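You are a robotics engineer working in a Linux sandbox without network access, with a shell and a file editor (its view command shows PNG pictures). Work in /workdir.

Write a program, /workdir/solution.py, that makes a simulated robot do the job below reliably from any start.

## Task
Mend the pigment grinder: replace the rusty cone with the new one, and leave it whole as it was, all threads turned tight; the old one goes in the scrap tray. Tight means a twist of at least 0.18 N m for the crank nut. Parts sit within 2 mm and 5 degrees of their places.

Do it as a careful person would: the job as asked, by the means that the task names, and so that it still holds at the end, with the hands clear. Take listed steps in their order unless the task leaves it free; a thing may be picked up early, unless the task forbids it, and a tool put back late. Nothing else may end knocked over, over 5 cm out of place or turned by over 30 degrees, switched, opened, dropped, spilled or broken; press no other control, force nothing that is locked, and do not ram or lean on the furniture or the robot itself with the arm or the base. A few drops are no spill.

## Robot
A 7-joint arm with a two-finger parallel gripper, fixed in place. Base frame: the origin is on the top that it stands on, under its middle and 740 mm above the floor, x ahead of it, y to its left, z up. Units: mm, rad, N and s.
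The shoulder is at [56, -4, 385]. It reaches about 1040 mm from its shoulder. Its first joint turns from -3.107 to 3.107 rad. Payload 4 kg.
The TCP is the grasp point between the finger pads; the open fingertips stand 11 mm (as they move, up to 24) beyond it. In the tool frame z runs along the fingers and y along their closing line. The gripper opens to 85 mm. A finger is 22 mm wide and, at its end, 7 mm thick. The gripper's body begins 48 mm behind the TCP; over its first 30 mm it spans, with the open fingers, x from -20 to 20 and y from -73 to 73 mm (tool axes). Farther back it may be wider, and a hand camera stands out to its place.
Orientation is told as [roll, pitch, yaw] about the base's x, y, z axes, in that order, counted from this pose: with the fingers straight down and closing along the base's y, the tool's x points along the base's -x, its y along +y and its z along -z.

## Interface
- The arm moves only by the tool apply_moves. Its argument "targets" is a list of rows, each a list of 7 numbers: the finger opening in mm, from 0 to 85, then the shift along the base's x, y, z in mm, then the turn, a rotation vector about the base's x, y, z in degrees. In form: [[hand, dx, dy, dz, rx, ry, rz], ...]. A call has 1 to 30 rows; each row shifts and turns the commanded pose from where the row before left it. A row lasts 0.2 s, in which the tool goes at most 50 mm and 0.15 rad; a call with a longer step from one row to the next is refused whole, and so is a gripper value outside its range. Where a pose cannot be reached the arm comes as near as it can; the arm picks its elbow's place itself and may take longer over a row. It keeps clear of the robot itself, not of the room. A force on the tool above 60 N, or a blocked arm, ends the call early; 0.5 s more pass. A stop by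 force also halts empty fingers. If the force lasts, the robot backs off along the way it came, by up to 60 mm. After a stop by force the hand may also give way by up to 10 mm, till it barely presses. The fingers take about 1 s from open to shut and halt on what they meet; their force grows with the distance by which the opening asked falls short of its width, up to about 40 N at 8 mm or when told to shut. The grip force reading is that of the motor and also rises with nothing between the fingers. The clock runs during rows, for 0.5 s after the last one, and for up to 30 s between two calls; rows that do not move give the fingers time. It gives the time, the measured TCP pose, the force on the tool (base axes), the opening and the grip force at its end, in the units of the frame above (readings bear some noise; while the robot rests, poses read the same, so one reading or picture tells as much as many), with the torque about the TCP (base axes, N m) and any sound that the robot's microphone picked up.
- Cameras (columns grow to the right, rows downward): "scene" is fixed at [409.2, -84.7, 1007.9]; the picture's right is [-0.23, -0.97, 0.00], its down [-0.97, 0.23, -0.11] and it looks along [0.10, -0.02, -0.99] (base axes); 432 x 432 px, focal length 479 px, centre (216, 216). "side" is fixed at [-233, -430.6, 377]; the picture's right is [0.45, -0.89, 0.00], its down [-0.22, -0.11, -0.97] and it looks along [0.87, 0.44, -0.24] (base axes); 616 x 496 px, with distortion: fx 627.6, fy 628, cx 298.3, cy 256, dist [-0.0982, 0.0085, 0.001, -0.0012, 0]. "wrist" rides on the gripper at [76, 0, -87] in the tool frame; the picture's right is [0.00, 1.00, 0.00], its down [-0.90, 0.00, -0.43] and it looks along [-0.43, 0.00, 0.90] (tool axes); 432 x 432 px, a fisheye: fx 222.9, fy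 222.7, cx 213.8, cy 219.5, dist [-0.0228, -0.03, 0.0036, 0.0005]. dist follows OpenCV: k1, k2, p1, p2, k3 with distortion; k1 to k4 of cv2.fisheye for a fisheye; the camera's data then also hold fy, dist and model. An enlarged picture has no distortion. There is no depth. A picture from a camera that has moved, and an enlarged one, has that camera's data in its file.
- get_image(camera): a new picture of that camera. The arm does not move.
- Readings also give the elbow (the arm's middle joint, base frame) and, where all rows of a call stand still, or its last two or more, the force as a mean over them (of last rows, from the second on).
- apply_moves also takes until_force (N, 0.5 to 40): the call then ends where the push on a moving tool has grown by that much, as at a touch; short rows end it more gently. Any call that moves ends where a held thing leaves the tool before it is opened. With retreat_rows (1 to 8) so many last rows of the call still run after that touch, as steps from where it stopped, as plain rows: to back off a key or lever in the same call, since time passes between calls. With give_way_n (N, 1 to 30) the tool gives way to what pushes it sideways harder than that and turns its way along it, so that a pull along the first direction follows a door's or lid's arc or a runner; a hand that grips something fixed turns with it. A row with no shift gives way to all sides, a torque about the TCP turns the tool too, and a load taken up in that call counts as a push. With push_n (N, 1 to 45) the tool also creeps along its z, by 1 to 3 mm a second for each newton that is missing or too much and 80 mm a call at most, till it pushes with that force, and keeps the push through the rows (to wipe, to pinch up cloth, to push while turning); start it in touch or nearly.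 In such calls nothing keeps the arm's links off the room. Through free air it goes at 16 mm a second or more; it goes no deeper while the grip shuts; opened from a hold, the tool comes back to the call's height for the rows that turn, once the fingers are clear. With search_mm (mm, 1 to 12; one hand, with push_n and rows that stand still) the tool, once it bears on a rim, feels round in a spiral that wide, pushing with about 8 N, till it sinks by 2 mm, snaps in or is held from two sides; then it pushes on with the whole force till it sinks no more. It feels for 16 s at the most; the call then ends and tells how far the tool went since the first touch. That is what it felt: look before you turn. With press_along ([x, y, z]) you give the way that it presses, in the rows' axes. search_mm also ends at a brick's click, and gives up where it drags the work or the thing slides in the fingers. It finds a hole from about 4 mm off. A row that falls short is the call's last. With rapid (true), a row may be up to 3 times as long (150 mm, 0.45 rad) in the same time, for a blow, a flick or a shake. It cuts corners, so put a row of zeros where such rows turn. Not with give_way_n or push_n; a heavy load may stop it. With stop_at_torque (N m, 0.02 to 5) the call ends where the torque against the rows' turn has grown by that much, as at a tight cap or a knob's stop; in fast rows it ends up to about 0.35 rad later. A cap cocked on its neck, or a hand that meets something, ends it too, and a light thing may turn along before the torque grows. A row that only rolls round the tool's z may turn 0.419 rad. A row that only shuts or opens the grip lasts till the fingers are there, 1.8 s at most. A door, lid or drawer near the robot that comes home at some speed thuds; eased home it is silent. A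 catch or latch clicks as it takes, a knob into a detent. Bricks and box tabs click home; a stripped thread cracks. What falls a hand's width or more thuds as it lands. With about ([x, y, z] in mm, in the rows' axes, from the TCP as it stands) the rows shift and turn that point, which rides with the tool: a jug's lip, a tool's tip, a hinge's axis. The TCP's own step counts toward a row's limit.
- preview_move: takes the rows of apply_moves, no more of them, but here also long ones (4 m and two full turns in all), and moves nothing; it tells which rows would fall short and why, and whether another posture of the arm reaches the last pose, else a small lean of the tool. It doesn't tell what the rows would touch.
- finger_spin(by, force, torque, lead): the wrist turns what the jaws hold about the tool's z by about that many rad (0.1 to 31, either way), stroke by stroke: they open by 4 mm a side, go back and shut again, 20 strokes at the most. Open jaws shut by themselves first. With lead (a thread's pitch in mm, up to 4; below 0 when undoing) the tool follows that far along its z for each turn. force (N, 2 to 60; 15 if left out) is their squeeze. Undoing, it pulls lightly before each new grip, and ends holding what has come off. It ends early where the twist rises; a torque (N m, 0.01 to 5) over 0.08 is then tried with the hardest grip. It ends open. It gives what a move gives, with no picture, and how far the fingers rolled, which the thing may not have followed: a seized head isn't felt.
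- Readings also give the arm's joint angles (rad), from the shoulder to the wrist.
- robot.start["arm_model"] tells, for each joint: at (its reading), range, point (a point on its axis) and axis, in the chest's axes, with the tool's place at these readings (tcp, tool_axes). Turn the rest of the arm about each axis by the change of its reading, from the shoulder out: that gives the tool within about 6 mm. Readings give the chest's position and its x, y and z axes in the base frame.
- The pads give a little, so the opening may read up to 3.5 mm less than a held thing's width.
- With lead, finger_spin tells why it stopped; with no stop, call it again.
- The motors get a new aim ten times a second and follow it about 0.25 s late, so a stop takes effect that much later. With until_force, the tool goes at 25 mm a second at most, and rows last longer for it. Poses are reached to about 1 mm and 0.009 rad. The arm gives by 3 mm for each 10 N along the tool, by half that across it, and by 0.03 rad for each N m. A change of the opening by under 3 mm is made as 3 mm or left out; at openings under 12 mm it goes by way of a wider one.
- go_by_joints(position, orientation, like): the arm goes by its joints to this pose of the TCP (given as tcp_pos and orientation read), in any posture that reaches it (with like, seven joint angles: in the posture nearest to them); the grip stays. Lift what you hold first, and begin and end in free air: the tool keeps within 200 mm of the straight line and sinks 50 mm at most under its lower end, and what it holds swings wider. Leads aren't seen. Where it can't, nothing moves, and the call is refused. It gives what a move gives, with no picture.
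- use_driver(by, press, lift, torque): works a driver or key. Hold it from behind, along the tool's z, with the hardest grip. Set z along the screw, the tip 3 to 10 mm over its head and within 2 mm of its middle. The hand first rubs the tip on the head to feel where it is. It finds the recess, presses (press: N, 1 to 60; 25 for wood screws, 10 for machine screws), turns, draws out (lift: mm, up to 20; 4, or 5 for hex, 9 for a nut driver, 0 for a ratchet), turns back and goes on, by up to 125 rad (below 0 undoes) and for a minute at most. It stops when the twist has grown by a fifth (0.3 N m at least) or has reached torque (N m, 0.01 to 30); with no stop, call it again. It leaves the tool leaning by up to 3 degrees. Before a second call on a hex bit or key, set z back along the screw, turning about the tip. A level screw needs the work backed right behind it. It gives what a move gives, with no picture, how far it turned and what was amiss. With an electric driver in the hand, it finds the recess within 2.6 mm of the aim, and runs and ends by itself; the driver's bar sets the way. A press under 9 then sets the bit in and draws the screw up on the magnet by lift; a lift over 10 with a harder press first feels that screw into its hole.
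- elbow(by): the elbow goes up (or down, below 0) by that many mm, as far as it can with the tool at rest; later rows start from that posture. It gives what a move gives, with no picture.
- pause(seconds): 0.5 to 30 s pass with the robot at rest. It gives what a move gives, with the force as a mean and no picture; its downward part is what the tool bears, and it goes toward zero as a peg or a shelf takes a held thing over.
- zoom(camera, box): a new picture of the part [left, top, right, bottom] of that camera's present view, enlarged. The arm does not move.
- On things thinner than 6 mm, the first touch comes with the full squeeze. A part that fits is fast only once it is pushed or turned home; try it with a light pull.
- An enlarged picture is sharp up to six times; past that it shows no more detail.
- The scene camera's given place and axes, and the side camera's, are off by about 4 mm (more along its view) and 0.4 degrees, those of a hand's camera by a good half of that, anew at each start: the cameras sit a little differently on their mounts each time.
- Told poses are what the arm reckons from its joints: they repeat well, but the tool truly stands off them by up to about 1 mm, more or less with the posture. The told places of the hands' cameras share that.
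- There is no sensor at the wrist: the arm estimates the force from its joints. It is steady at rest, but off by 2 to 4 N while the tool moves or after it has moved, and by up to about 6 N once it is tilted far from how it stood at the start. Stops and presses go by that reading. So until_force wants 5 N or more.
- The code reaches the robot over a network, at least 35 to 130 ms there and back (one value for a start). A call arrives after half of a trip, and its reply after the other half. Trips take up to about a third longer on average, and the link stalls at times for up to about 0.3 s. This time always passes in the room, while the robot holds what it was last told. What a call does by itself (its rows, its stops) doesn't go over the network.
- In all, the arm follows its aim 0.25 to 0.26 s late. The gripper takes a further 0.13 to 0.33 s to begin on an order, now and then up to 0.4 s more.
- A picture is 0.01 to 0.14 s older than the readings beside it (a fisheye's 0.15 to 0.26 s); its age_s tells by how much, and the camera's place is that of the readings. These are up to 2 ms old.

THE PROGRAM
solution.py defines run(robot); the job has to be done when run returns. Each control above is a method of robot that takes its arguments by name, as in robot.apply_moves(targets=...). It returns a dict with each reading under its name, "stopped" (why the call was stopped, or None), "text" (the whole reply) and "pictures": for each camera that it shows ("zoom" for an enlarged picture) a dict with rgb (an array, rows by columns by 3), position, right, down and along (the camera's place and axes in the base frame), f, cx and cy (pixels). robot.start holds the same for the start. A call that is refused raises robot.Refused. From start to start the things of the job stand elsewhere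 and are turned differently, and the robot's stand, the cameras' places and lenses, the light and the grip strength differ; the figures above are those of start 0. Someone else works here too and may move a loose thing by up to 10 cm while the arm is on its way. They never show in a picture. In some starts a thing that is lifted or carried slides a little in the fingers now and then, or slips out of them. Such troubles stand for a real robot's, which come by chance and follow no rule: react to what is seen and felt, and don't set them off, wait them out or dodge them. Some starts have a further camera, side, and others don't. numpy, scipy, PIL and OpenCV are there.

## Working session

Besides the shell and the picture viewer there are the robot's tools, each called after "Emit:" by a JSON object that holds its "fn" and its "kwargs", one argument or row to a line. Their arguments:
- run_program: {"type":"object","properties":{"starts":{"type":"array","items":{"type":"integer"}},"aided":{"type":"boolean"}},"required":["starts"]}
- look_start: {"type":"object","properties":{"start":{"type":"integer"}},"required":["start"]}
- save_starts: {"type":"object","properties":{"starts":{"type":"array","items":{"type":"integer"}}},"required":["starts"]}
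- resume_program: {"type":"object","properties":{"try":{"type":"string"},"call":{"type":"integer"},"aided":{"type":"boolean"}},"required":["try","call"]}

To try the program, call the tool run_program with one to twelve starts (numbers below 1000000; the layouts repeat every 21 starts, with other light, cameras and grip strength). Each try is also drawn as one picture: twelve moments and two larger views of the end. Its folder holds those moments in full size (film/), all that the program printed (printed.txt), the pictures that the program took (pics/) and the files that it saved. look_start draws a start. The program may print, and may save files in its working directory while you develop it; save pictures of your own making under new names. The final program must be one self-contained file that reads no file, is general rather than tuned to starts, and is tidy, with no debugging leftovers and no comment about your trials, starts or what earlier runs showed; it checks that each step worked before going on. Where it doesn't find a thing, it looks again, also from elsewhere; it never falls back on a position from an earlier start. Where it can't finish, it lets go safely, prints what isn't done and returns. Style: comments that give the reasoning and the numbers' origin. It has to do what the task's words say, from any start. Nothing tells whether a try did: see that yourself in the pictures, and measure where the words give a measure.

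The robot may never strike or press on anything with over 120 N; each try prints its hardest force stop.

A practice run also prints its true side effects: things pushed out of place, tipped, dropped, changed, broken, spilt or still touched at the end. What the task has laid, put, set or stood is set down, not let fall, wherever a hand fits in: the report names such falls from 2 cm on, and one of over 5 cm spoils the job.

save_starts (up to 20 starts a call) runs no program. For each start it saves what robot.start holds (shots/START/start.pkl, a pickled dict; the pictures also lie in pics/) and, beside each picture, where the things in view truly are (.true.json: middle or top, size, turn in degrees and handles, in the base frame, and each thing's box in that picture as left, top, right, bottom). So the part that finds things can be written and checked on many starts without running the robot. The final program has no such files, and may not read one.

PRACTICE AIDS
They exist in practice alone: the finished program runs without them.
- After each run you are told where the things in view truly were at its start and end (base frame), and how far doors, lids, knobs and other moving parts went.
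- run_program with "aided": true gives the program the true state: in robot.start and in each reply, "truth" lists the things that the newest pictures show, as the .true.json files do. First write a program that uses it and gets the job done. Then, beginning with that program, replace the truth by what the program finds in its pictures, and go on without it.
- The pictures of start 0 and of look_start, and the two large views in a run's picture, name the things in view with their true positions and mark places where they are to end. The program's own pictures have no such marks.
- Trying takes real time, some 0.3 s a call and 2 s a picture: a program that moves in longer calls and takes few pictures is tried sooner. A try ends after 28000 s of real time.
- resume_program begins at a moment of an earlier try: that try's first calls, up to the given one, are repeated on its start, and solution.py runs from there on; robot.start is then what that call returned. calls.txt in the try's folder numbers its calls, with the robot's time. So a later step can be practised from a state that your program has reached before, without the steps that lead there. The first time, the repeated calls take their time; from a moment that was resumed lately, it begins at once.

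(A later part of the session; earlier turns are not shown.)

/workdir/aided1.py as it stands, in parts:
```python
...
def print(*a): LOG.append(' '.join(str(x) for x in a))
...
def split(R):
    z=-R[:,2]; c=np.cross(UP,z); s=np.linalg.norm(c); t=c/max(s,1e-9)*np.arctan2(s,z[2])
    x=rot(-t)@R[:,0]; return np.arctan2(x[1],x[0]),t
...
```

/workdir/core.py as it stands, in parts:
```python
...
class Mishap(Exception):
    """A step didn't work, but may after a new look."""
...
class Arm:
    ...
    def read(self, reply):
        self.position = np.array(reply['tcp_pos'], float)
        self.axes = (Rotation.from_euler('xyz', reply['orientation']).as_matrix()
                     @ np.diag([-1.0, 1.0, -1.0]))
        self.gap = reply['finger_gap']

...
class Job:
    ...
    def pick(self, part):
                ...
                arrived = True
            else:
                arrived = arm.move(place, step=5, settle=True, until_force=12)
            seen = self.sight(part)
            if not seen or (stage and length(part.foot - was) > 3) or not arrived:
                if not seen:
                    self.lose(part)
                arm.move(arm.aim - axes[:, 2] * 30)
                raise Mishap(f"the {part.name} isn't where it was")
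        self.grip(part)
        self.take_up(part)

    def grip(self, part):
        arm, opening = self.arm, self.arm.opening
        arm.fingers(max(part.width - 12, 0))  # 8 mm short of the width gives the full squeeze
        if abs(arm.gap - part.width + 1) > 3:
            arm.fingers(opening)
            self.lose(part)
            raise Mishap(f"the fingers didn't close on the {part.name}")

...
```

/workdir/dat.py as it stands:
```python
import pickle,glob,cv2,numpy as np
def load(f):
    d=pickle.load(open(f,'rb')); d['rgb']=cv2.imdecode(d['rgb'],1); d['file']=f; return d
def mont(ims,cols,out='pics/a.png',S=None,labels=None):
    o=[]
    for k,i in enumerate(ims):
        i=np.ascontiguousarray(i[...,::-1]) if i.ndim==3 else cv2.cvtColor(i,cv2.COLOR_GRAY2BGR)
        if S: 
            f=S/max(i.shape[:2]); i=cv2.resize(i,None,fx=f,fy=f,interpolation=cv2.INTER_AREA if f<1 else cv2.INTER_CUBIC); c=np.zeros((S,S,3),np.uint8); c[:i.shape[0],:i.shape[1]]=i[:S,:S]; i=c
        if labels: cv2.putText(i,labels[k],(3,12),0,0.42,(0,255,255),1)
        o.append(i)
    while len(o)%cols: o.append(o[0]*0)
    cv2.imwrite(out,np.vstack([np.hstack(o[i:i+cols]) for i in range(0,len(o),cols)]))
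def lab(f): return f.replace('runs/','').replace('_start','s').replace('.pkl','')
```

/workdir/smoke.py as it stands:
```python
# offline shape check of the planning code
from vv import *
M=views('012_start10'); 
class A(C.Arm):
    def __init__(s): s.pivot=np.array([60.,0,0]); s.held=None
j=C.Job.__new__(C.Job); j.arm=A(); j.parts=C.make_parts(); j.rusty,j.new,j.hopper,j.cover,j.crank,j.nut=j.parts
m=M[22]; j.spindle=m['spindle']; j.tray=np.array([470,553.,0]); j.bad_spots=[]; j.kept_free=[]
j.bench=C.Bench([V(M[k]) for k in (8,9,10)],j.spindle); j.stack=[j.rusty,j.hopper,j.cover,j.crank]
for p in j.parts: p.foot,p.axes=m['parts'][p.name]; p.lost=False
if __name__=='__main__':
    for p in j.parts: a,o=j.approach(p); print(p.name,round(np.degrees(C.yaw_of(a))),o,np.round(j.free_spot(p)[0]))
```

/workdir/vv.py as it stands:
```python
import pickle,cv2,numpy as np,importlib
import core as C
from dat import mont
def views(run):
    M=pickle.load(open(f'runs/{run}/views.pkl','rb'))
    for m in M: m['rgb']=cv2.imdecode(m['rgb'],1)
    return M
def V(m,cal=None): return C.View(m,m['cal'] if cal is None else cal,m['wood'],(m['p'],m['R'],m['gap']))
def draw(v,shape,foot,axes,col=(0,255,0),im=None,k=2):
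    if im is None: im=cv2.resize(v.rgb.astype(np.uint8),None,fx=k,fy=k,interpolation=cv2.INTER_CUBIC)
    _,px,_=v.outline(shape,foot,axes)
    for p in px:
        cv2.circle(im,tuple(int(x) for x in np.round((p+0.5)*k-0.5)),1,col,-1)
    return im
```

```bash
cd /workdir && python - <<'EOF'
s=open('core.py').read()
def rep(a,b):
    global s
    assert s.count(a)==1,(s.count(a),a)
    s=s.replace(a,b)
rep("""                raise Mishap(f"the {part.name} isn't where it was")
        self.grip(part)
""","""                raise Mishap(f"the {part.name} isn't where it was" if arrived else
                             f"the hand can't get at the {part.name}")
        self.grip(part)
""")
open('core.py','w').write(s)
EOF
awk 'length>100{print FILENAME": "FNR}' core.py; python smoke.py >/dev/null && cp core.py core_v7.py && cp core.py solution.py; diff core_v5.py core_v7.py | grep -c '^<'; diff core_v5.py core_v7.py | grep '^<' | cut -c1-120
```

```text
15
<         return self.foot + self.axes @ [0 if self.lever is None else KNOB / 2, 0, self.top / 2]
<             scores.append(((field[index[..., 1], index[..., 0]] * wanted).real * shown).mean(1))
<         return np.concatenate(scores)
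<                 found.append((view.match(part.shape, foot, held)[0], foot, held))
< TRIES = 5
<         others = [other.foot for other in self.parts if other is not part and not other.lost]
<                     if self.bench.inset(foot) > -5 and all(length(at - foot) > 20 for at in others):
<         raise Failure(f'the {part.name} is nowhere to be seen standing')
<                 and any(has_colour(view, part, part.foot, part.axes) for view in views))
<     def free_spot(self, part):
<         """The foot and heading at which to lay a part: roomy first, then near the grinder."""
<         if not len(feet) or gaps.max() < 3:
<                 raise Mishap(f"the {part.name} isn't where it was")
<         arm.fingers(part.width - 12)  # 8 mm short of the width gives the full squeeze
<         self.take_up(part)
```

Emit:
{"fn": "run_program", "kwargs": {
  "starts": [74,75,76,77,78,79,80,81,82,83,84,85]
}}

```text
start 74: the program ran to its end; ended at 636 s after 390 calls; force stops 0; side effects: none; picture: runs/045_start74/film.png
truly, at the start (base frame, mm): pigment grinder middle [334.0, 230.0, 65.0], turned -7.0 degrees; new cone middle [186.0, 140.0, 25.0], turned 49.0 degrees; grinder hopper middle [334.0, 230.0, 68.0], turned -7.0 degrees; hopper cover middle [334.0, 230.0, 95.0], turned -7.0 degrees; grinder crank middle [363.0, 226.0, 121.0], turned -7.0 degrees; crank nut middle [334.0, 230.0, 128.0], turned -7.0 degrees; scrap top [547.0, 465.0, 4.0], turned 34.0 degrees; letter r block middle [270.0, 13.0, 12.0], turned 31.0 degrees
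truly, at the end (base frame, mm): pigment grinder middle [334.0, 229.0, 65.0], turned -7.0 degrees; new cone middle [333.0, 229.0, 63.0], turned 47.0 degrees; grinder hopper middle [334.0, 228.0, 68.0], turned -11.0 degrees; hopper cover middle [333.0, 229.0, 95.0], turned -8.0 degrees; grinder crank middle [362.0, 225.0, 121.0], turned -9.0 degrees; crank nut middle [334.0, 229.0, 128.0], turned 96.0 degrees; rusty cone middle [548.0, 466.0, 21.0], turned -9.0 degrees; scrap top [547.0, 465.0, 4.0], turned 34.0 degrees; grinder leaflet middle [227.0, 412.0, 133.0], turned 44.0 degrees; spares board middle [186.0, 140.0, 9.0], turned 49.0 degrees; letter r block middle [270.0, 13.0, 12.0], turned 31.0 degrees; scrap tray middle [547.0, 465.0, 13.0], turned 34.0 degrees; white flat box right side middle [341.0, 221.0, -168.0], turned to 0.0 degrees (shut 90.0, open 0.0)
truly, parts that move: white flat box right side turns from 90 (shut) to 0 (open) degrees: 0 at the start, 0 to 0 on the way, 0 at the end; white flat box right back ear turns from 90 (shut) to 0 (open) degrees: 0 at the start, 0 to 0 on the way, 0 at the end; white flat box back wall turns from 90 (shut) to 0 (open) degrees: -0 at the start, -0 to -0 on the way, -0 at the end; white flat box right lid wing turns from 90 (shut) to 0 (open) degrees: 0 at the start, 0 to 0 on the way, 0 at the end; white flat box lid turns from 90 (shut) to 0 (open) degrees: 0 at the start, 0 to 0 on the way, 0 at the end; white flat box lid flap turns from 90 (shut) to 0 (open) degrees: 0 at the start, 0 to 0 on the way, 0 at the end

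start 75: the program ran to its end; ended at 657 s after 394 calls; force stops 0; side effects: none; picture: runs/045_start75/film.png
truly, at the start (base frame, mm): pigment grinder middle [224.0, 481.0, 65.0], turned 135.0 degrees; new cone middle [177.0, 274.0, 23.0], turned -125.0 degrees; grinder hopper middle [224.0, 481.0, 68.0], turned 135.0 degrees; hopper cover middle [224.0, 481.0, 95.0], turned 135.0 degrees; grinder crank middle [203.0, 502.0, 121.0], turned 135.0 degrees; crank nut middle [224.0, 481.0, 128.0], turned 135.0 degrees; scrap top [154.0, 738.0, 4.0], turned 79.0 degrees; letter r block middle [282.0, 200.0, 12.0], turned 76.0 degrees
truly, at the end (base frame, mm): pigment grinder middle [224.0, 481.0, 65.0], turned 135.0 degrees; new cone middle [224.0, 480.0, 63.0], turned -132.0 degrees; grinder hopper middle [224.0, 480.0, 68.0], turned 135.0 degrees; hopper cover middle [224.0, 481.0, 95.0], turned 139.0 degrees; grinder crank middle [202.0, 500.0, 121.0], turned 138.0 degrees; crank nut middle [224.0, 481.0, 128.0], turned -130.0 degrees; rusty cone middle [154.0, 736.0, 21.0], turned 150.0 degrees; scrap top [154.0, 738.0, 4.0], turned 79.0 degrees; grinder leaflet middle [-31.0, 450.0, 133.0], turned 89.0 degrees; letter r block middle [282.0, 200.0, 12.0], turned 76.0 degrees; spares board middle [136.0, 227.0, 9.0], turned 95.0 degrees; scrap tray middle [154.0, 738.0, 13.0], turned 79.0 degrees
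truly, parts that move: white flat box right back ear turns from 90 (shut) to 0 (open) degrees: 0 at the start, 0 to 0 on the way, 0 at the end; white flat box right side turns from 90 (shut) to 0 (open) degrees: 0 at the start, 0 to 0 on the way, 0 at the end; white flat box right lid wing turns from 90 (shut) to 0 (open) degrees: 0 at the start, 0 to 0 on the way, 0 at the end; white flat box right front ear turns from 90 (shut) to 0 (open) degrees: -0 at the start, -0 to -0 on the way, -0 at the end; watercolour tin lid turns from 0 (shut) to 112 (open) degrees: 112 at the start, 112 to 112 on the way, 112 at the end

start 76: the program ran to its end; ended at 748 s after 496 calls; force stops 0; side effects: none; picture: runs/045_start76/film.png
truly, at the start (base frame, mm): pigment grinder middle [236.0, 493.0, 65.0], turned 113.0 degrees; new cone middle [162.0, 277.0, 22.0], turned -164.0 degrees; grinder hopper middle [236.0, 493.0, 68.0], turned 113.0 degrees; hopper cover middle [236.0, 493.0, 95.0], turned 113.0 degrees; grinder crank middle [224.0, 520.0, 121.0], turned 113.0 degrees; crank nut middle [236.0, 493.0, 128.0], turned 113.0 degrees; scrap top [154.0, 714.0, 4.0], turned 95.0 degrees; letter r block middle [282.0, 200.0, 12.0], turned 76.0 degrees
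truly, at the end (base frame, mm): pigment grinder middle [236.0, 493.0, 65.0], turned 113.0 degrees; new cone middle [235.0, 493.0, 63.0], turned -162.0 degrees; grinder hopper middle [236.0, 494.0, 68.0], turned 112.0 degrees; hopper cover middle [235.0, 494.0, 95.0], turned 105.0 degrees; grinder crank middle [224.0, 521.0, 120.0], turned 112.0 degrees; crank nut middle [278.0, 631.0, 9.0], turned -152.0 degrees; rusty cone middle [155.0, 712.0, 21.0], turned 125.0 degrees; scrap top [154.0, 714.0, 4.0], turned 95.0 degrees; scrap tray middle [154.0, 714.0, 13.0], turned 95.0 degrees; grinder leaflet middle [-52.0, 461.0, 133.0], turned 94.0 degrees
Stopped: the nut's thread didn't catch. Not done: screw on the nut and tighten it.

start 77: the program ran to its end; ended at 615 s after 390 calls; force stops 0; side effects: none; picture: runs/045_start77/film.png
truly, at the start (base frame, mm): pigment grinder middle [413.0, -104.0, 65.0], turned 26.0 degrees; new cone middle [215.0, -47.0, 25.0], turned 16.0 degrees; grinder hopper middle [413.0, -104.0, 68.0], turned 26.0 degrees; hopper cover middle [413.0, -104.0, 95.0], turned 26.0 degrees; grinder crank middle [439.0, -91.0, 121.0], turned 26.0 degrees; crank nut middle [413.0, -104.0, 128.0], turned 26.0 degrees; scrap top [598.0, -62.0, 4.0], turned 13.0 degrees; letter r block middle [150.0, -182.0, 12.0], turned -14.0 degrees
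truly, at the end (base frame, mm): pigment grinder middle [413.0, -104.0, 65.0], turned 26.0 degrees; new cone middle [412.0, -104.0, 63.0], turned 15.0 degrees; grinder hopper middle [413.0, -104.0, 68.0], turned 27.0 degrees; hopper cover middle [413.0, -104.0, 95.0], turned 26.0 degrees; grinder crank middle [439.0, -92.0, 121.0], turned 24.0 degrees; crank nut middle [413.0, -104.0, 128.0], turned 141.0 degrees; rusty cone middle [599.0, -62.0, 21.0], turned 36.0 degrees; scrap top [598.0, -62.0, 4.0], turned 13.0 degrees; grinder leaflet middle [412.0, 131.0, 133.0], turned 0.0 degrees; scrap tray middle [598.0, -62.0, 13.0], turned 13.0 degrees; spares board middle [215.0, -47.0, 9.0], turned 16.0 degrees; letter r block middle [150.0, -182.0, 12.0], turned -14.0 degrees

start 78: the program ran to its end; ended at 608 s after 371 calls; force stops 0; side effects: none; picture: runs/045_start78/film.png
truly, at the start (base frame, mm): pigment grinder middle [432.0, -17.0, 65.0], turned -4.0 degrees; new cone middle [245.0, 53.0, 25.0], turned 6.0 degrees; grinder hopper middle [432.0, -17.0, 68.0], turned -4.0 degrees; hopper cover middle [432.0, -17.0, 95.0], turned -4.0 degrees; grinder crank middle [461.0, -19.0, 121.0], turned -4.0 degrees; crank nut middle [432.0, -17.0, 128.0], turned -4.0 degrees; scrap top [614.0, 41.0, 4.0], turned -6.0 degrees; grinder leaflet middle [410.0, 232.0, 133.0], turned 0.0 degrees; scrap tray middle [614.0, 41.0, 13.0], turned -6.0 degrees; etching paper middle [260.0, 470.0, 110.0], its own corners [[355.0, 395.0, 110.0], [355.0, 545.0, 110.0], [165.0, 545.0, 110.0], [165.0, 395.0, 110.0]], 100% lying open
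truly, at the end (base frame, mm): pigment grinder middle [432.0, -16.0, 65.0], turned -4.0 degrees; new cone middle [432.0, -16.0, 63.0], turned -25.0 degrees; grinder hopper middle [432.0, -17.0, 68.0], turned -5.0 degrees; hopper cover middle [432.0, -16.0, 95.0], turned -5.0 degrees; grinder crank middle [461.0, -18.0, 121.0], turned -3.0 degrees; crank nut middle [432.0, -16.0, 128.0], turned 89.0 degrees; rusty cone middle [616.0, 41.0, 21.0], turned 3.0 degrees; scrap top [614.0, 41.0, 4.0], turned -6.0 degrees; grinder leaflet middle [410.0, 232.0, 133.0], turned 0.0 degrees; scrap tray middle [614.0, 41.0, 13.0], turned -6.0 degrees; spares board middle [201.0, 39.0, 9.0], turned -14.0 degrees; letter r block middle [150.0, -82.0, 12.0], turned -14.0 degrees
truly, parts that move: white flat box right back ear turns from 90 (shut) to 0 (open) degrees: 0 at the start, 0 to 0 on the way, 0 at the end; white flat box right side turns from 90 (shut) to 0 (open) degrees: 0 at the start, 0 to 0 on the way, 0 at the end; white flat box right lid wing turns from 90 (shut) to 0 (open) degrees: 0 at the start, 0 to 0 on the way, 0 at the end; white flat box right front ear turns from 90 (shut) to 0 (open) degrees: -0 at the start, -0 to -0 on the way, -0 at the end; watercolour tin lid turns from 0 (shut) to 112 (open) degrees: 112 at the start, 112 to 112 on the way, 112 at the end

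start 79: the program ran to its end; ended at 646 s after 376 calls; force stops 0; side effects: none; picture: runs/045_start79/film.png
truly, at the start (base frame, mm): pigment grinder middle [154.0, 556.0, 65.0], turned 74.0 degrees; new cone middle [159.0, 231.0, 25.0], turned 121.0 degrees; grinder hopper middle [154.0, 556.0, 68.0], turned 74.0 degrees; hopper cover middle [154.0, 556.0, 95.0], turned 74.0 degrees; grinder crank middle [162.0, 585.0, 121.0], turned 74.0 degrees; crank nut middle [154.0, 556.0, 128.0], turned 74.0 degrees; scrap top [152.0, 721.0, 4.0], turned 98.0 degrees; grinder leaflet middle [-29.0, 483.0, 133.0], turned 91.0 degrees; etching paper middle [-270.0, 310.0, 110.0], its own corners [[-195.0, 405.0, 110.0], [-345.0, 405.0, 110.0], [-345.0, 215.0, 110.0], [-195.0, 215.0, 110.0]], 100% lying open; spares board middle [159.0, 231.0, 9.0], turned 121.0 degrees; scrap tray middle [152.0, 721.0, 13.0], turned 98.0 degrees
truly, at the end (base frame, mm): pigment grinder middle [154.0, 556.0, 65.0], turned 74.0 degrees; new cone middle [154.0, 556.0, 63.0], turned 138.0 degrees; grinder hopper middle [154.0, 556.0, 68.0], turned 73.0 degrees; hopper cover middle [154.0, 557.0, 95.0], turned 73.0 degrees; grinder crank middle [162.0, 584.0, 121.0], turned 74.0 degrees; crank nut middle [154.0, 556.0, 128.0], turned 167.0 degrees; rusty cone middle [153.0, 719.0, 21.0], turned 75.0 degrees; scrap top [152.0, 721.0, 4.0], turned 98.0 degrees; grinder leaflet middle [-29.0, 483.0, 133.0], turned 91.0 degrees; scrap tray middle [152.0, 721.0, 13.0], turned 98.0 degrees; spares board middle [160.0, 230.0, 9.0], turned 121.0 degrees

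start 80: the program ran to its end; ended at 701 s after 438 calls; force stops 0; side effects: none; picture: runs/045_start80/film.png
truly, at the start (base frame, mm): pigment grinder middle [536.0, -107.0, 65.0], turned 29.0 degrees; new cone middle [261.0, -25.0, 22.0], turned -87.0 degrees; grinder hopper middle [536.0, -107.0, 68.0], turned 29.0 degrees; hopper cover middle [536.0, -107.0, 95.0], turned 29.0 degrees; grinder crank middle [562.0, -93.0, 121.0], turned 29.0 degrees; crank nut middle [536.0, -107.0, 128.0], turned 29.0 degrees; scrap top [686.0, -50.0, 4.0], turned -6.0 degrees; scrap tray middle [686.0, -50.0, 13.0], turned -6.0 degrees; letter r block middle [200.0, -182.0, 12.0], turned -14.0 degrees; grinder leaflet middle [388.0, 130.0, 133.0], turned 1.0 degrees
truly, at the end (base frame, mm): pigment grinder middle [536.0, -107.0, 65.0], turned 29.0 degrees; new cone middle [536.0, -107.0, 63.0], turned -93.0 degrees; grinder hopper middle [537.0, -108.0, 68.0], turned 23.0 degrees; hopper cover middle [536.0, -108.0, 95.0], turned 29.0 degrees; grinder crank middle [561.0, -92.0, 105.0], turned 33.0 degrees; crank nut middle [536.0, -107.0, 128.0], turned 128.0 degrees; rusty cone middle [690.0, -52.0, 21.0], turned 37.0 degrees; scrap top [689.0, -52.0, 4.0], turned -6.0 degrees; scrap tray middle [689.0, -52.0, 13.0], turned -6.0 degrees; grinder leaflet middle [385.0, 151.0, 133.0], turned 7.0 degrees; letter r block middle [200.0, -182.0, 12.0], turned -14.0 degrees; spares board middle [210.0, -35.0, 9.0], turned 6.0 degrees
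truly, parts that move: white flat box right back ear turns from 90 (shut) to 0 (open) degrees: 0 at the start, 0 to 0 on the way, 0 at the end; white flat box right side turns from 90 (shut) to 0 (open) degrees: 0 at the start, 0 to 0 on the way, 0 at the end

start 81: the program ran to its end; ended at 575 s after 369 calls; force stops 0; side effects: none; picture: runs/045_start81/film.png
truly, at the start (base frame, mm): pigment grinder middle [434.0, -77.0, 65.0], turned 47.0 degrees; new cone middle [302.0, -12.0, 25.0], turned 44.0 degrees; grinder hopper middle [434.0, -77.0, 68.0], turned 47.0 degrees; hopper cover middle [434.0, -77.0, 95.0], turned 47.0 degrees; grinder crank middle [454.0, -56.0, 121.0], turned 47.0 degrees; crank nut middle [434.0, -77.0, 128.0], turned 47.0 degrees; scrap top [716.0, 11.0, 4.0], turned -6.0 degrees; grinder leaflet middle [399.0, 181.0, 133.0], turned 2.0 degrees; scrap tray middle [716.0, 11.0, 13.0], turned -6.0 degrees; spares board middle [264.0, -11.0, 9.0], turned -11.0 degrees
truly, at the end (base frame, mm): pigment grinder middle [433.0, -77.0, 65.0], turned 47.0 degrees; new cone middle [433.0, -77.0, 63.0], turned 34.0 degrees; grinder hopper middle [434.0, -77.0, 68.0], turned 47.0 degrees; hopper cover middle [434.0, -77.0, 95.0], turned 55.0 degrees; grinder crank middle [453.0, -55.0, 121.0], turned 48.0 degrees; crank nut middle [433.0, -77.0, 128.0], turned 147.0 degrees; rusty cone middle [715.0, 11.0, 21.0], turned 68.0 degrees; scrap top [716.0, 11.0, 4.0], turned -6.0 degrees; spares board middle [264.0, -11.0, 9.0], turned -11.0 degrees; grinder leaflet middle [399.0, 181.0, 133.0], turned 2.0 degrees; letter r block middle [200.0, -132.0, 12.0], turned -14.0 degrees; scrap tray middle [716.0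, 11.0, 13.0], turned -6.0 degrees
truly, parts that move: white flat box right side turns from 90 (shut) to 0 (open) degrees: 0 at the start, 0 to 0 on the way, 0 at the end; white flat box right back ear turns from 90 (shut) to 0 (open) degrees: 0 at the start, 0 to 0 on the way, 0 at the end; white flat box right front ear turns from 90 (shut) to 0 (open) degrees: -0 at the start, -0 to -0 on the way, -0 at the end; white flat box front wall turns from 90 (shut) to 0 (open) degrees: -0 at the start, -0 to -0 on the way, -0 at the end; white flat box wall top turns from 90 (shut) to 0 (open) degrees: -0 at the start, -0 to -0 on the way, -0 at the end; white flat box back wall turns from 90 (shut) to 0 (open) degrees: -0 at the start, -0 to -0 on the way, -0 at the end; white flat box inner wall turns from 90 (shut) to 0 (open) degrees: -0 at the start, -0 to -0 on the way, -0 at the end; white flat box right lid wing turns from 90 (shut) to 0 (open) degrees: 0 at the start, 0 to 0 on the way, 0 at the end

start 82: the program ran to its end; ended at 659 s after 436 calls; force stops 0; side effects: none; picture: runs/045_start82/film.png
truly, at the start (base frame, mm): pigment grinder middle [233.0, 488.0, 65.0], turned 117.0 degrees; new cone middle [154.0, 235.0, 25.0], turned 110.0 degrees; grinder hopper middle [233.0, 488.0, 68.0], turned 117.0 degrees; hopper cover middle [233.0, 488.0, 95.0], turned 117.0 degrees; grinder crank middle [219.0, 514.0, 121.0], turned 117.0 degrees; crank nut middle [233.0, 488.0, 128.0], turned 117.0 degrees; scrap top [159.0, 662.0, 4.0], turned 72.0 degrees; grinder leaflet middle [-32.0, 442.0, 133.0], turned 90.0 degrees; etching paper middle [-270.0, 310.0, 110.0], its own corners [[-195.0, 405.0, 110.0], [-345.0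, 405.0, 110.0], [-345.0, 215.0, 110.0], [-195.0, 215.0, 110.0]], 100% lying open; etching paper middle [-460.0, 310.0, 110.0], its own corners [[-385.0, 405.0, 110.0], [-535.0, 405.0, 110.0], [-535.0, 215.0, 110.0], [-385.0, 215.0, 110.0]], 100% lying open
truly, at the end (base frame, mm): pigment grinder middle [233.0, 488.0, 65.0], turned 117.0 degrees; new cone middle [233.0, 487.0, 63.0], turned 112.0 degrees; grinder hopper middle [233.0, 487.0, 68.0], turned 137.0 degrees; hopper cover middle [233.0, 488.0, 95.0], turned 121.0 degrees; grinder crank middle [220.0, 514.0, 121.0], turned 117.0 degrees; crank nut middle [233.0, 488.0, 128.0], turned -141.0 degrees; rusty cone middle [159.0, 663.0, 21.0], turned 128.0 degrees; scrap top [159.0, 662.0, 4.0], turned 72.0 degrees; scrap tray middle [159.0, 662.0, 13.0], turned 72.0 degrees; grinder leaflet middle [-32.0, 442.0, 133.0], turned 90.0 degrees; spares board middle [153.0, 235.0, 9.0], turned 110.0 degrees; letter r block middle [282.0, 200.0, 12.0], turned 76.0 degrees
truly, parts that move: white flat box right back ear turns from 90 (shut) to 0 (open) degrees: 0 at the start, 0 to 0 on the way, 0 at the end; white flat box right side turns from 90 (shut) to 0 (open) degrees: 0 at the start, 0 to 0 on the way, 0 at the end; white flat box right lid wing turns from 90 (shut) to 0 (open) degrees: 0 at the start, 0 to 0 on the way, 0 at the end; white flat box right front ear turns from 90 (shut) to 0 (open) degrees: -0 at the start, -0 to -0 on the way, -0 at the end; watercolour tin lid turns from 0 (shut) to 112 (open) degrees: 112 at the start, 112 to 112 on the way, 112 at the end

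start 83: the program ran to its end; ended at 718 s after 344 calls; force stops 0; side effects: none; picture: runs/045_start83/film.png
truly, at the start (base frame, mm): pigment grinder middle [344.0, -92.0, 65.0], turned 64.0 degrees; new cone middle [197.0, -54.0, 25.0], turned -122.0 degrees; grinder hopper middle [344.0, -92.0, 68.0], turned 64.0 degrees; hopper cover middle [344.0, -92.0, 95.0], turned 64.0 degrees; grinder crank middle [357.0, -66.0, 121.0], turned 64.0 degrees; crank nut middle [344.0, -92.0, 128.0], turned 64.0 degrees; scrap top [619.0, -56.0, 4.0], turned -15.0 degrees; grinder leaflet middle [360.0, 132.0, 133.0], turned 0.0 degrees; scrap tray middle [619.0, -56.0, 13.0], turned -15.0 degrees; etching paper middle [210.0, 370.0, 110.0], its own corners [[305.0, 295.0, 110.0], [305.0, 445.0, 110.0], [115.0, 445.0, 110.0], [115.0, 295.0, 110.0]], 100% lying open
truly, at the end (base frame, mm): pigment grinder middle [344.0, -92.0, 65.0], turned 64.0 degrees; new cone middle [344.0, -92.0, 63.0], turned -120.0 degrees; grinder hopper middle [345.0, -92.0, 68.0], turned 63.0 degrees; hopper cover middle [491.0, -28.0, 11.0], turned -147.0 degrees; grinder crank middle [727.0, -184.0, 15.0], turned -16.0 degrees; crank nut middle [542.0, -181.0, 9.0], turned 76.0 degrees; rusty cone middle [620.0, -57.0, 21.0], turned 76.0 degrees; scrap top [619.0, -56.0, 4.0], turned -15.0 degrees; letter r block middle [100.0, -182.0, 12.0], turned -14.0 degrees
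truly, parts that move: white flat box right side turns from 90 (shut) to 0 (open) degrees: 0 at the start, 0 to 0 on the way, 0 at the end
Stopped: the cover is nowhere to be seen in a way that it can be taken. Not done: fit the cover; fit the crank; screw on the nut and tighten it.

start 84: the program ran to its end; ended at 610 s after 372 calls; force stops 0; side effects: none; picture: runs/045_start84/film.png
truly, at the start (base frame, mm): pigment grinder middle [435.0, -20.0, 65.0], turned -11.0 degrees; new cone middle [213.0, -12.0, 25.0], turned -17.0 degrees; grinder hopper middle [435.0, -20.0, 68.0], turned -11.0 degrees; hopper cover middle [435.0, -20.0, 95.0], turned -11.0 degrees; grinder crank middle [464.0, -25.0, 121.0], turned -11.0 degrees; crank nut middle [435.0, -20.0, 128.0], turned -11.0 degrees; scrap top [736.0, -11.0, 4.0], turned 7.0 degrees; scrap tray middle [736.0, -11.0, 13.0], turned 7.0 degrees; grinder leaflet middle [450.0, 181.0, 133.0], turned -1.0 degrees; letter r block middle [200.0, -132.0, 12.0], turned -14.0 degrees; spares board middle [213.0, -12.0, 9.0], turned -17.0 degrees
truly, at the end (base frame, mm): pigment grinder middle [436.0, -19.0, 65.0], turned -11.0 degrees; new cone middle [436.0, -19.0, 63.0], turned -25.0 degrees; grinder hopper middle [436.0, -19.0, 68.0], turned -11.0 degrees; hopper cover middle [435.0, -19.0, 95.0], turned -11.0 degrees; grinder crank middle [464.0, -23.0, 121.0], turned -8.0 degrees; crank nut middle [436.0, -19.0, 128.0], turned 96.0 degrees; rusty cone middle [736.0, -10.0, 21.0], turned -16.0 degrees; scrap top [736.0, -11.0, 4.0], turned 7.0 degrees; grinder leaflet middle [450.0, 181.0, 133.0], turned -1.0 degrees; spares board middle [213.0, -11.0, 9.0], turned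 -17.0 degrees; letter r block middle [200.0, -132.0, 12.0], turned -14.0 degrees; scrap tray middle [736.0, -11.0, 13.0], turned 7.0 degrees
truly, parts that move: white flat box right side turns from 90 (shut) to 0 (open) degrees: 0 at the start, 0 to 0 on the way, 0 at the end; white flat box right back ear turns from 90 (shut) to 0 (open) degrees: 0 at the start, 0 to 0 on the way, 0 at the end; white flat box right front ear turns from 90 (shut) to 0 (open) degrees: -0 at the start, -0 to -0 on the way, -0 at the end; white flat box right lid wing turns from 90 (shut) to 0 (open) degrees: 0 at the start, 0 to 0 on the way, 0 at the end; watercolour tin lid turns from 0 (shut) to 112 (open) degrees: 112 at the start, 112 to 112 on the way, 112 at the end

start 85: the program ran to its end; ended at 718 s after 492 calls; force stops 0; side effects: none; picture: runs/045_start85/film.png
truly, at the start (base frame, mm): pigment grinder middle [459.0, -146.0, 65.0], turned 31.0 degrees; new cone middle [226.0, -43.0, 25.0], turned 154.0 degrees; grinder hopper middle [459.0, -146.0, 68.0], turned 31.0 degrees; hopper cover middle [459.0, -146.0, 95.0], turned 31.0 degrees; grinder crank middle [484.0, -131.0, 121.0], turned 31.0 degrees; crank nut middle [459.0, -146.0, 128.0], turned 31.0 degrees; scrap top [666.0, -54.0, 4.0], turned 8.0 degrees; scrap tray middle [666.0, -54.0, 13.0], turned 8.0 degrees; grinder leaflet middle [423.0, 132.0, 133.0], turned 0.0 degrees
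truly, at the end (base frame, mm): pigment grinder middle [460.0, -146.0, 65.0], turned 31.0 degrees; new cone middle [460.0, -147.0, 63.0], turned 147.0 degrees; grinder hopper middle [460.0, -146.0, 68.0], turned 32.0 degrees; hopper cover middle [459.0, -146.0, 95.0], turned 31.0 degrees; grinder crank middle [484.0, -131.0, 121.0], turned 31.0 degrees; crank nut middle [460.0, -146.0, 128.0], turned 141.0 degrees; rusty cone middle [665.0, -56.0, 21.0], turned 47.0 degrees; scrap top [666.0, -54.0, 4.0], turned 8.0 degrees; grinder leaflet middle [423.0, 132.0, 133.0], turned 0.0 degrees; scrap tray middle [666.0, -54.0, 13.0], turned 8.0 degrees; letter r block middle [150.0, -182.0, 12.0], turned -14.0 degrees; spares board middle [184.0, -34.0, 9.0], turned 12.0 degrees
truly, parts that move: white flat box right back ear turns from 90 (shut) to 0 (open) degrees: 0 at the start, 0 to 0 on the way, 0 at the end; white flat box right lid wing turns from 90 (shut) to 0 (open) degrees: 0 at the start, 0 to 0 on the way, 0 at the end; white flat box right side turns from 90 (shut) to 0 (open) degrees: 0 at the start, 0 to 0 on the way, 0 at the end; watercolour tin lid turns from 0 (shut) to 112 (open) degrees: 112 at the start, 112 to 112 on the way, 112 at the end
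```

View /workdir/runs/045_start80/film.png

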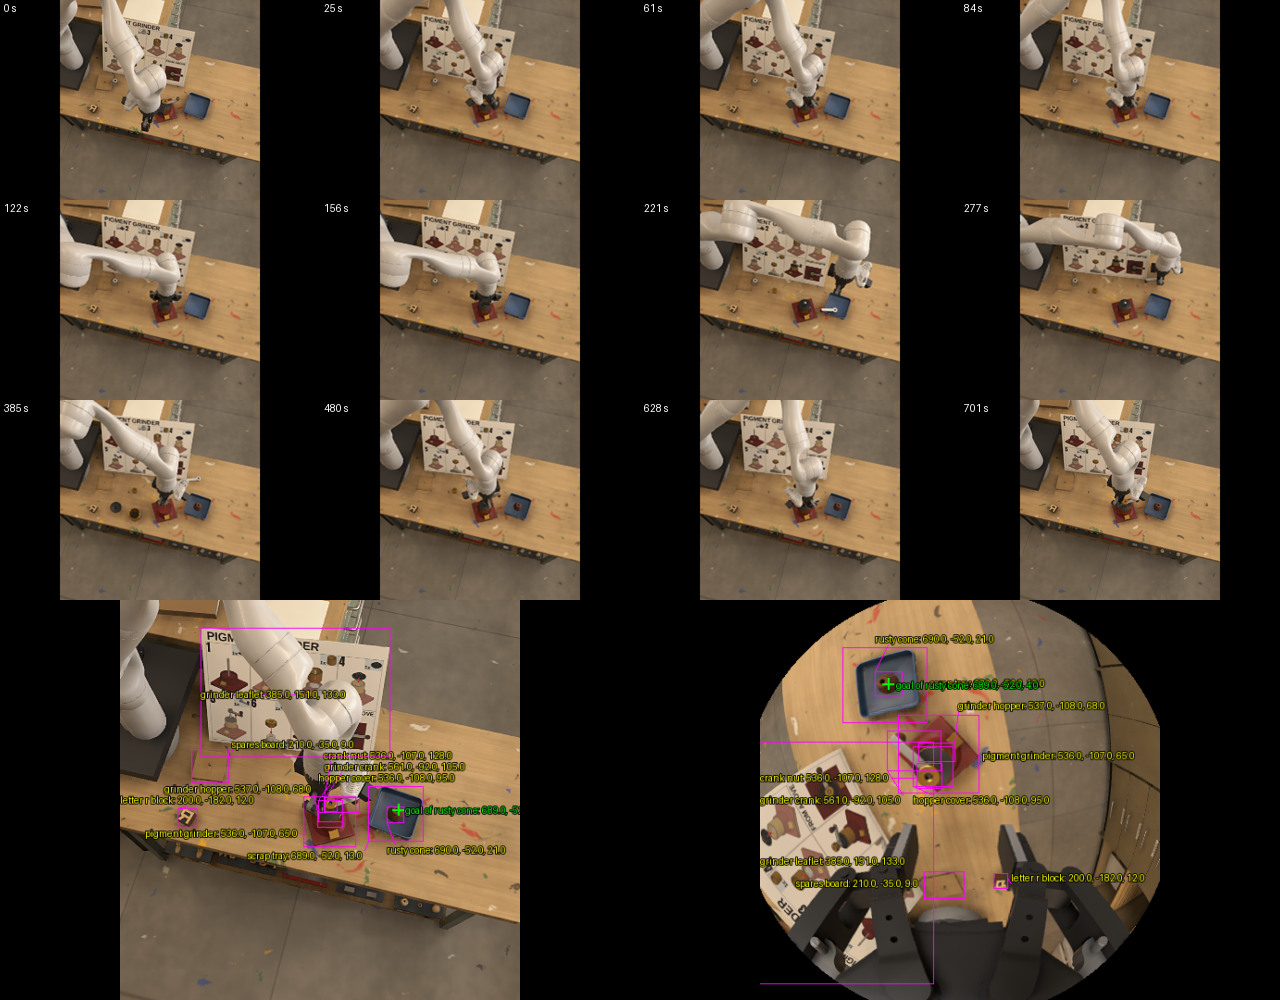

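```bash
cd /workdir; cp core_v5.py solution.py; ls runs/045_start80 runs/045_start80/pics | head -30; ls runs/045_start80/pics | wc -l; sed -n 1,6p runs/045_start80/calls.txt | cut -c1-300; grep -n -i "left the\|thud\|slid" runs/045_start{76,80,83,85,82}/calls.txt | cut -c1-260
```

```text
runs/045_start80:
calls.txt
film
film.png
pics
printed.txt
solution.py

runs/045_start80/pics:
000_scene.json
000_scene.png
000_side.json
000_side.png
000_wrist.json
000_wrist.png
002_zoom.json
002_zoom.png
005_zoom.json
005_zoom.png
007_zoom.json
007_zoom.png
009_zoom.json
009_zoom.png
012_zoom.json
012_zoom.png
014_zoom.json
014_zoom.png
017_zoom.json
017_zoom.png
021_zoom.json
236
1 1.0 s apply_moves
2 1.0 s zoom
3 6.3 s apply_moves
4 6.4 s zoom
5 7.7 s apply_moves
6 7.7 s zoom
```

```bash
cd /workdir && cat > sheet.py <<'EOF'
import sys,glob,cv2,numpy as np,re
run,a,b=sys.argv[1],int(sys.argv[2]),int(sys.argv[3]); S=int(sys.argv[4]) if len(sys.argv)>4 else 215; W=1290//S
T={int(l.split()[0]):l.split()[1] for l in open(f'runs/{run}/calls.txt') if l[0].isdigit()}
fs=[f for f in sorted(glob.glob(f'runs/{run}/pics/*zoom.png')) if a<=int(f.split('/')[-1][:3])<=b]
ims=[]
for f in fs:
    im=cv2.resize(cv2.imread(f),(S,S),interpolation=cv2.INTER_AREA); n=int(f.split('/')[-1][:3])
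    cv2.putText(im,f'{n} {T.get(n,"")}',(3,14),0,0.5,(0,255,255),1); ims.append(im)
while len(ims)%W: ims.append(np.zeros((S,S,3),np.uint8))
cv2.imwrite('sheet.png',np.vstack([np.hstack(ims[i:i+W]) for i in range(0,len(ims),W)])); print(len(fs))
EOF
awk '$2>215 && $2<225' runs/045_start80/calls.txt | head -3; python sheet.py 045_start80 118 185; ls runs/045_start80/pics | grep -v zoom | head
```

```text
133 221.0 s apply_moves
134 221.1 s zoom
20
000_scene.json
000_scene.png
000_side.json
000_side.png
000_wrist.json
000_wrist.png
```

View /workdir/sheet.png

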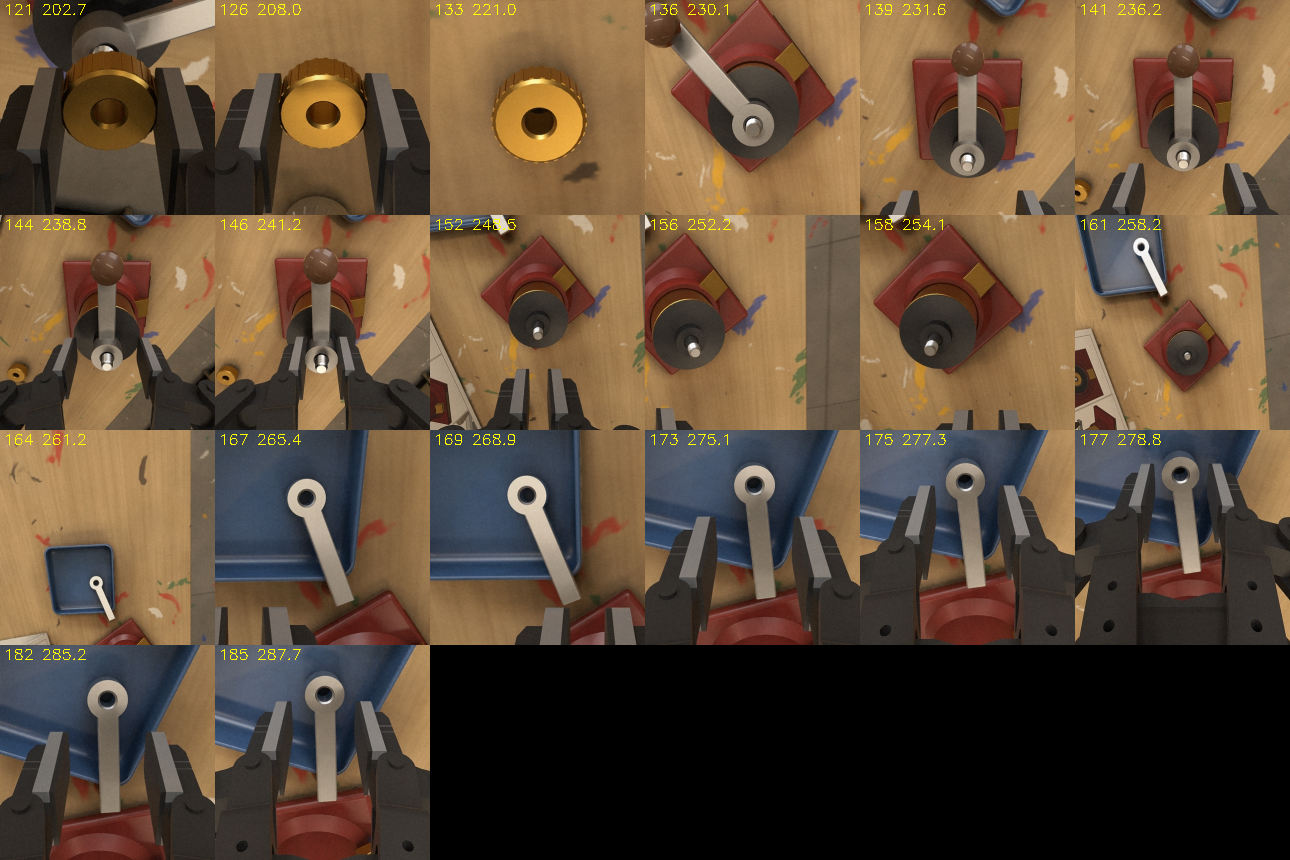

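```bash
cd /workdir && python sheet.py 045_start83 225 344 160; python - <<'EOF'
import cv2
a=cv2.imread('/workdir/runs/045_start83/film.png'); cv2.imwrite('/workdir/f83.png',a[600:])
a=cv2.imread('/workdir/runs/045_start76/film.png'); cv2.imwrite('/workdir/f76.png',a[600:])
EOF
```

```text
42
```

View /workdir/sheet.png

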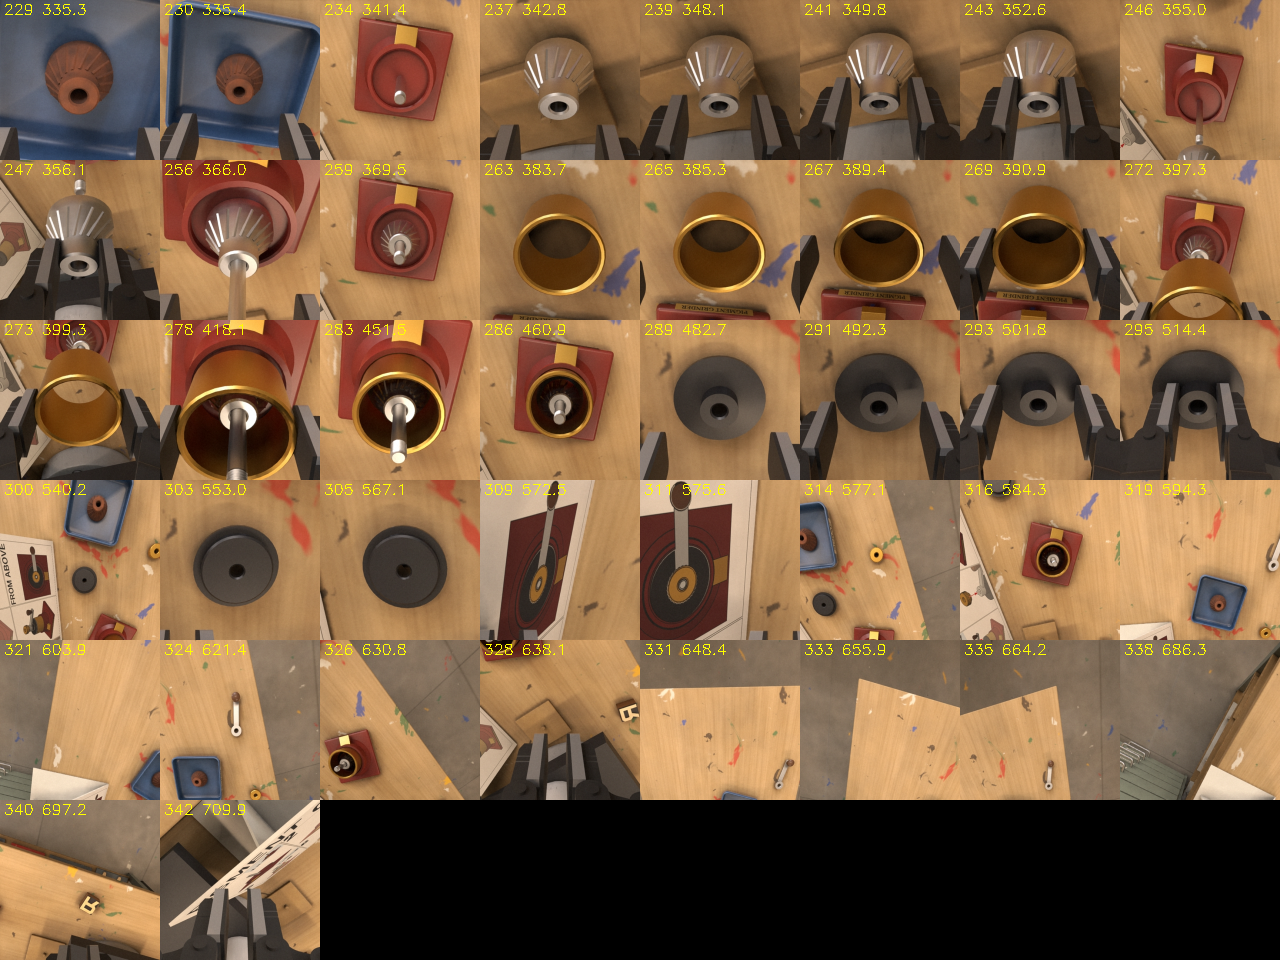

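```bash
cd /workdir && ls runs/045_start83/pics/*.png | tail -22 | xargs -n1 basename | tr '\n' ' '; echo; tail -5 runs/045_start83/calls.txt; cat runs/045_start83/pics/342_zoom.json | head -c 600; echo;  ls runs/045_start76/pics/*.png | wc -l;  ls runs/045_start76/pics/*.png | tail -1; python sheet.py 045_start76 330 700 160
```

```text
340_zoom.png 342_zoom.png 345_zoom.png 348_zoom.png 351_zoom.png 354_zoom.png 358_zoom.png 360_zoom.png 363_zoom.png 365_zoom.png 368_zoom.png 370_zoom.png 372_zoom.png 374_zoom.png 377_zoom.png 379_zoom.png 381_zoom.png 383_zoom.png 386_zoom.png 388_zoom.png 390_zoom.png 393_zoom.png 
340 697.2 s apply_moves
341 697.3 s zoom
342 709.9 s apply_moves
343 710.0 s zoom
344 717.7 s apply_moves
{"position": [277.9, 255.2, 426.7], "right": [0.7569, -0.6534, 0.0039], "down": [-0.5919, -0.683, 0.4279], "along": [-0.2769, -0.3262, -0.9038], "f": 665.8, "cx": 216.9, "cy": 172.7, "age_s": 0.202}
153
runs/045_start76/pics/546_zoom.png
67
```

View /workdir/sheet.png

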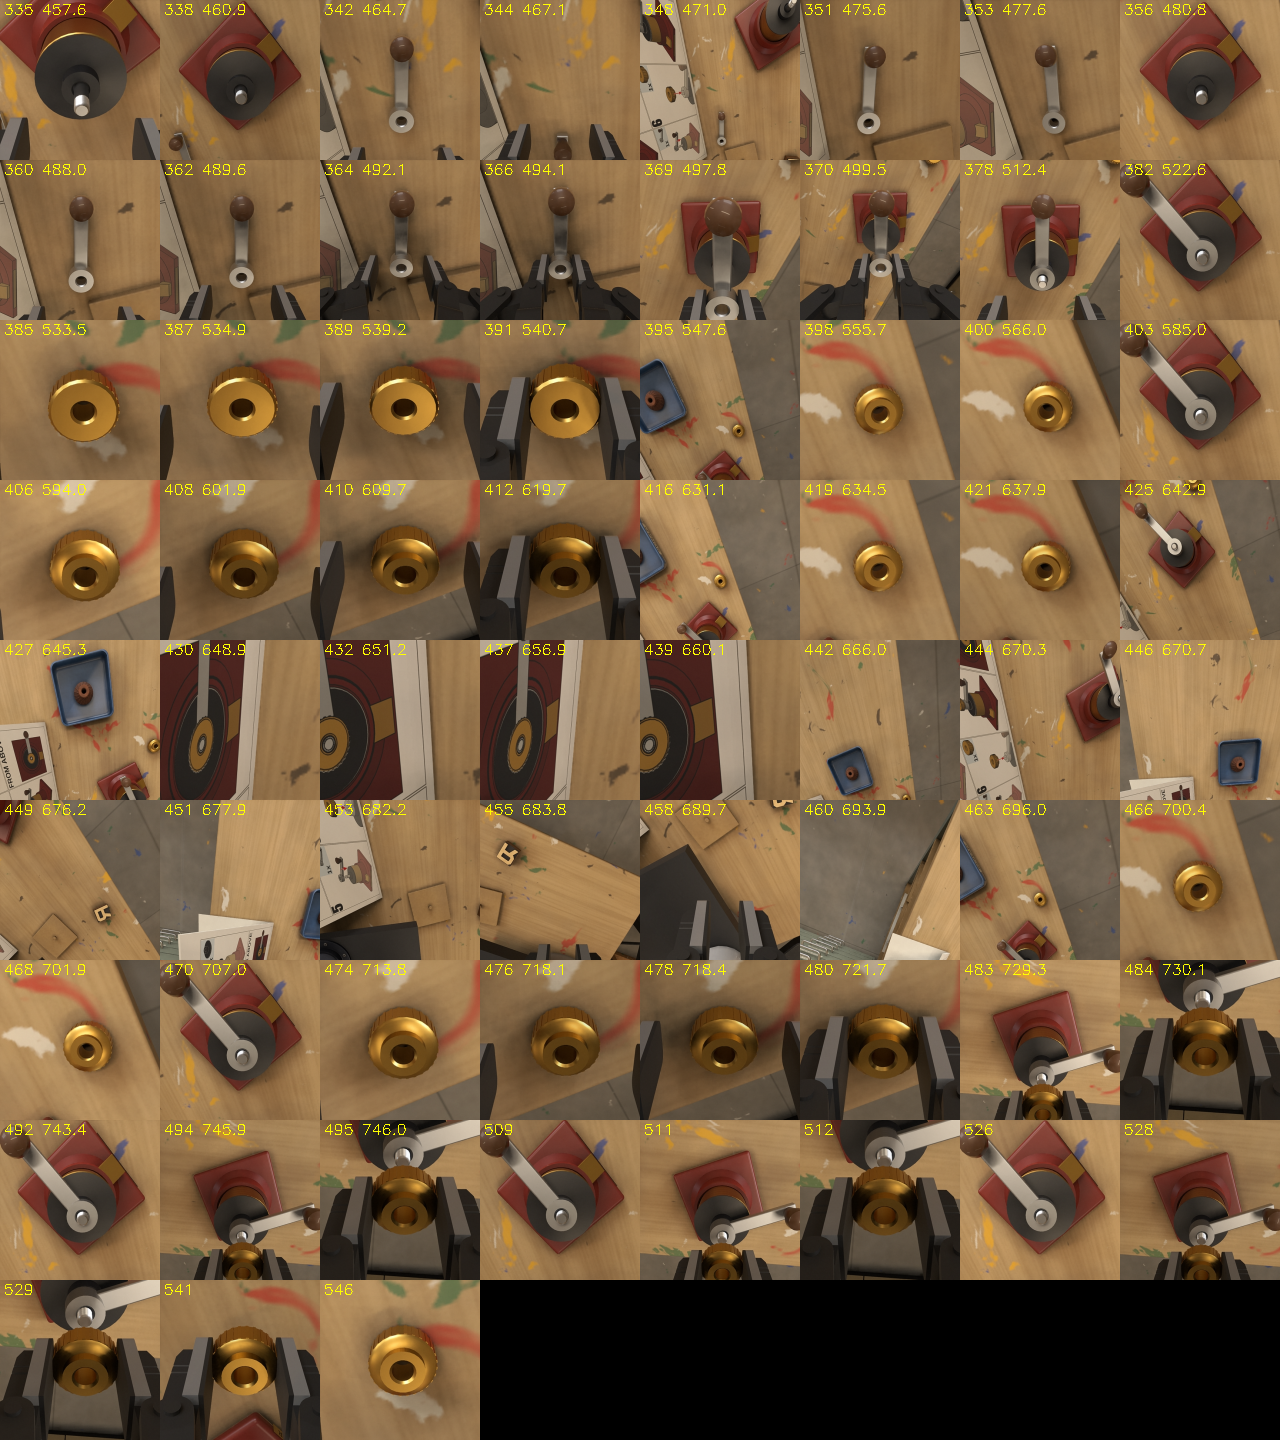

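```bash
cd /workdir && cat core.py tail.py > solution.py; cat vv.py
```

```text
import pickle,cv2,numpy as np,importlib
import core as C
from dat import mont
def views(run):
    M=pickle.load(open(f'runs/{run}/views.pkl','rb'))
    for m in M: m['rgb']=cv2.imdecode(m['rgb'],1)
    return M
def V(m,cal=None): return C.View(m,m['cal'] if cal is None else cal,m['wood'],(m['p'],m['R'],m['gap']))
def draw(v,shape,foot,axes,col=(0,255,0),im=None,k=2):
    if im is None: im=cv2.resize(v.rgb.astype(np.uint8),None,fx=k,fy=k,interpolation=cv2.INTER_CUBIC)
    _,px,_=v.outline(shape,foot,axes)
    for p in px:
        cv2.circle(im,tuple(int(x) for x in np.round((p+0.5)*k-0.5)),1,col,-1)
    return im
```

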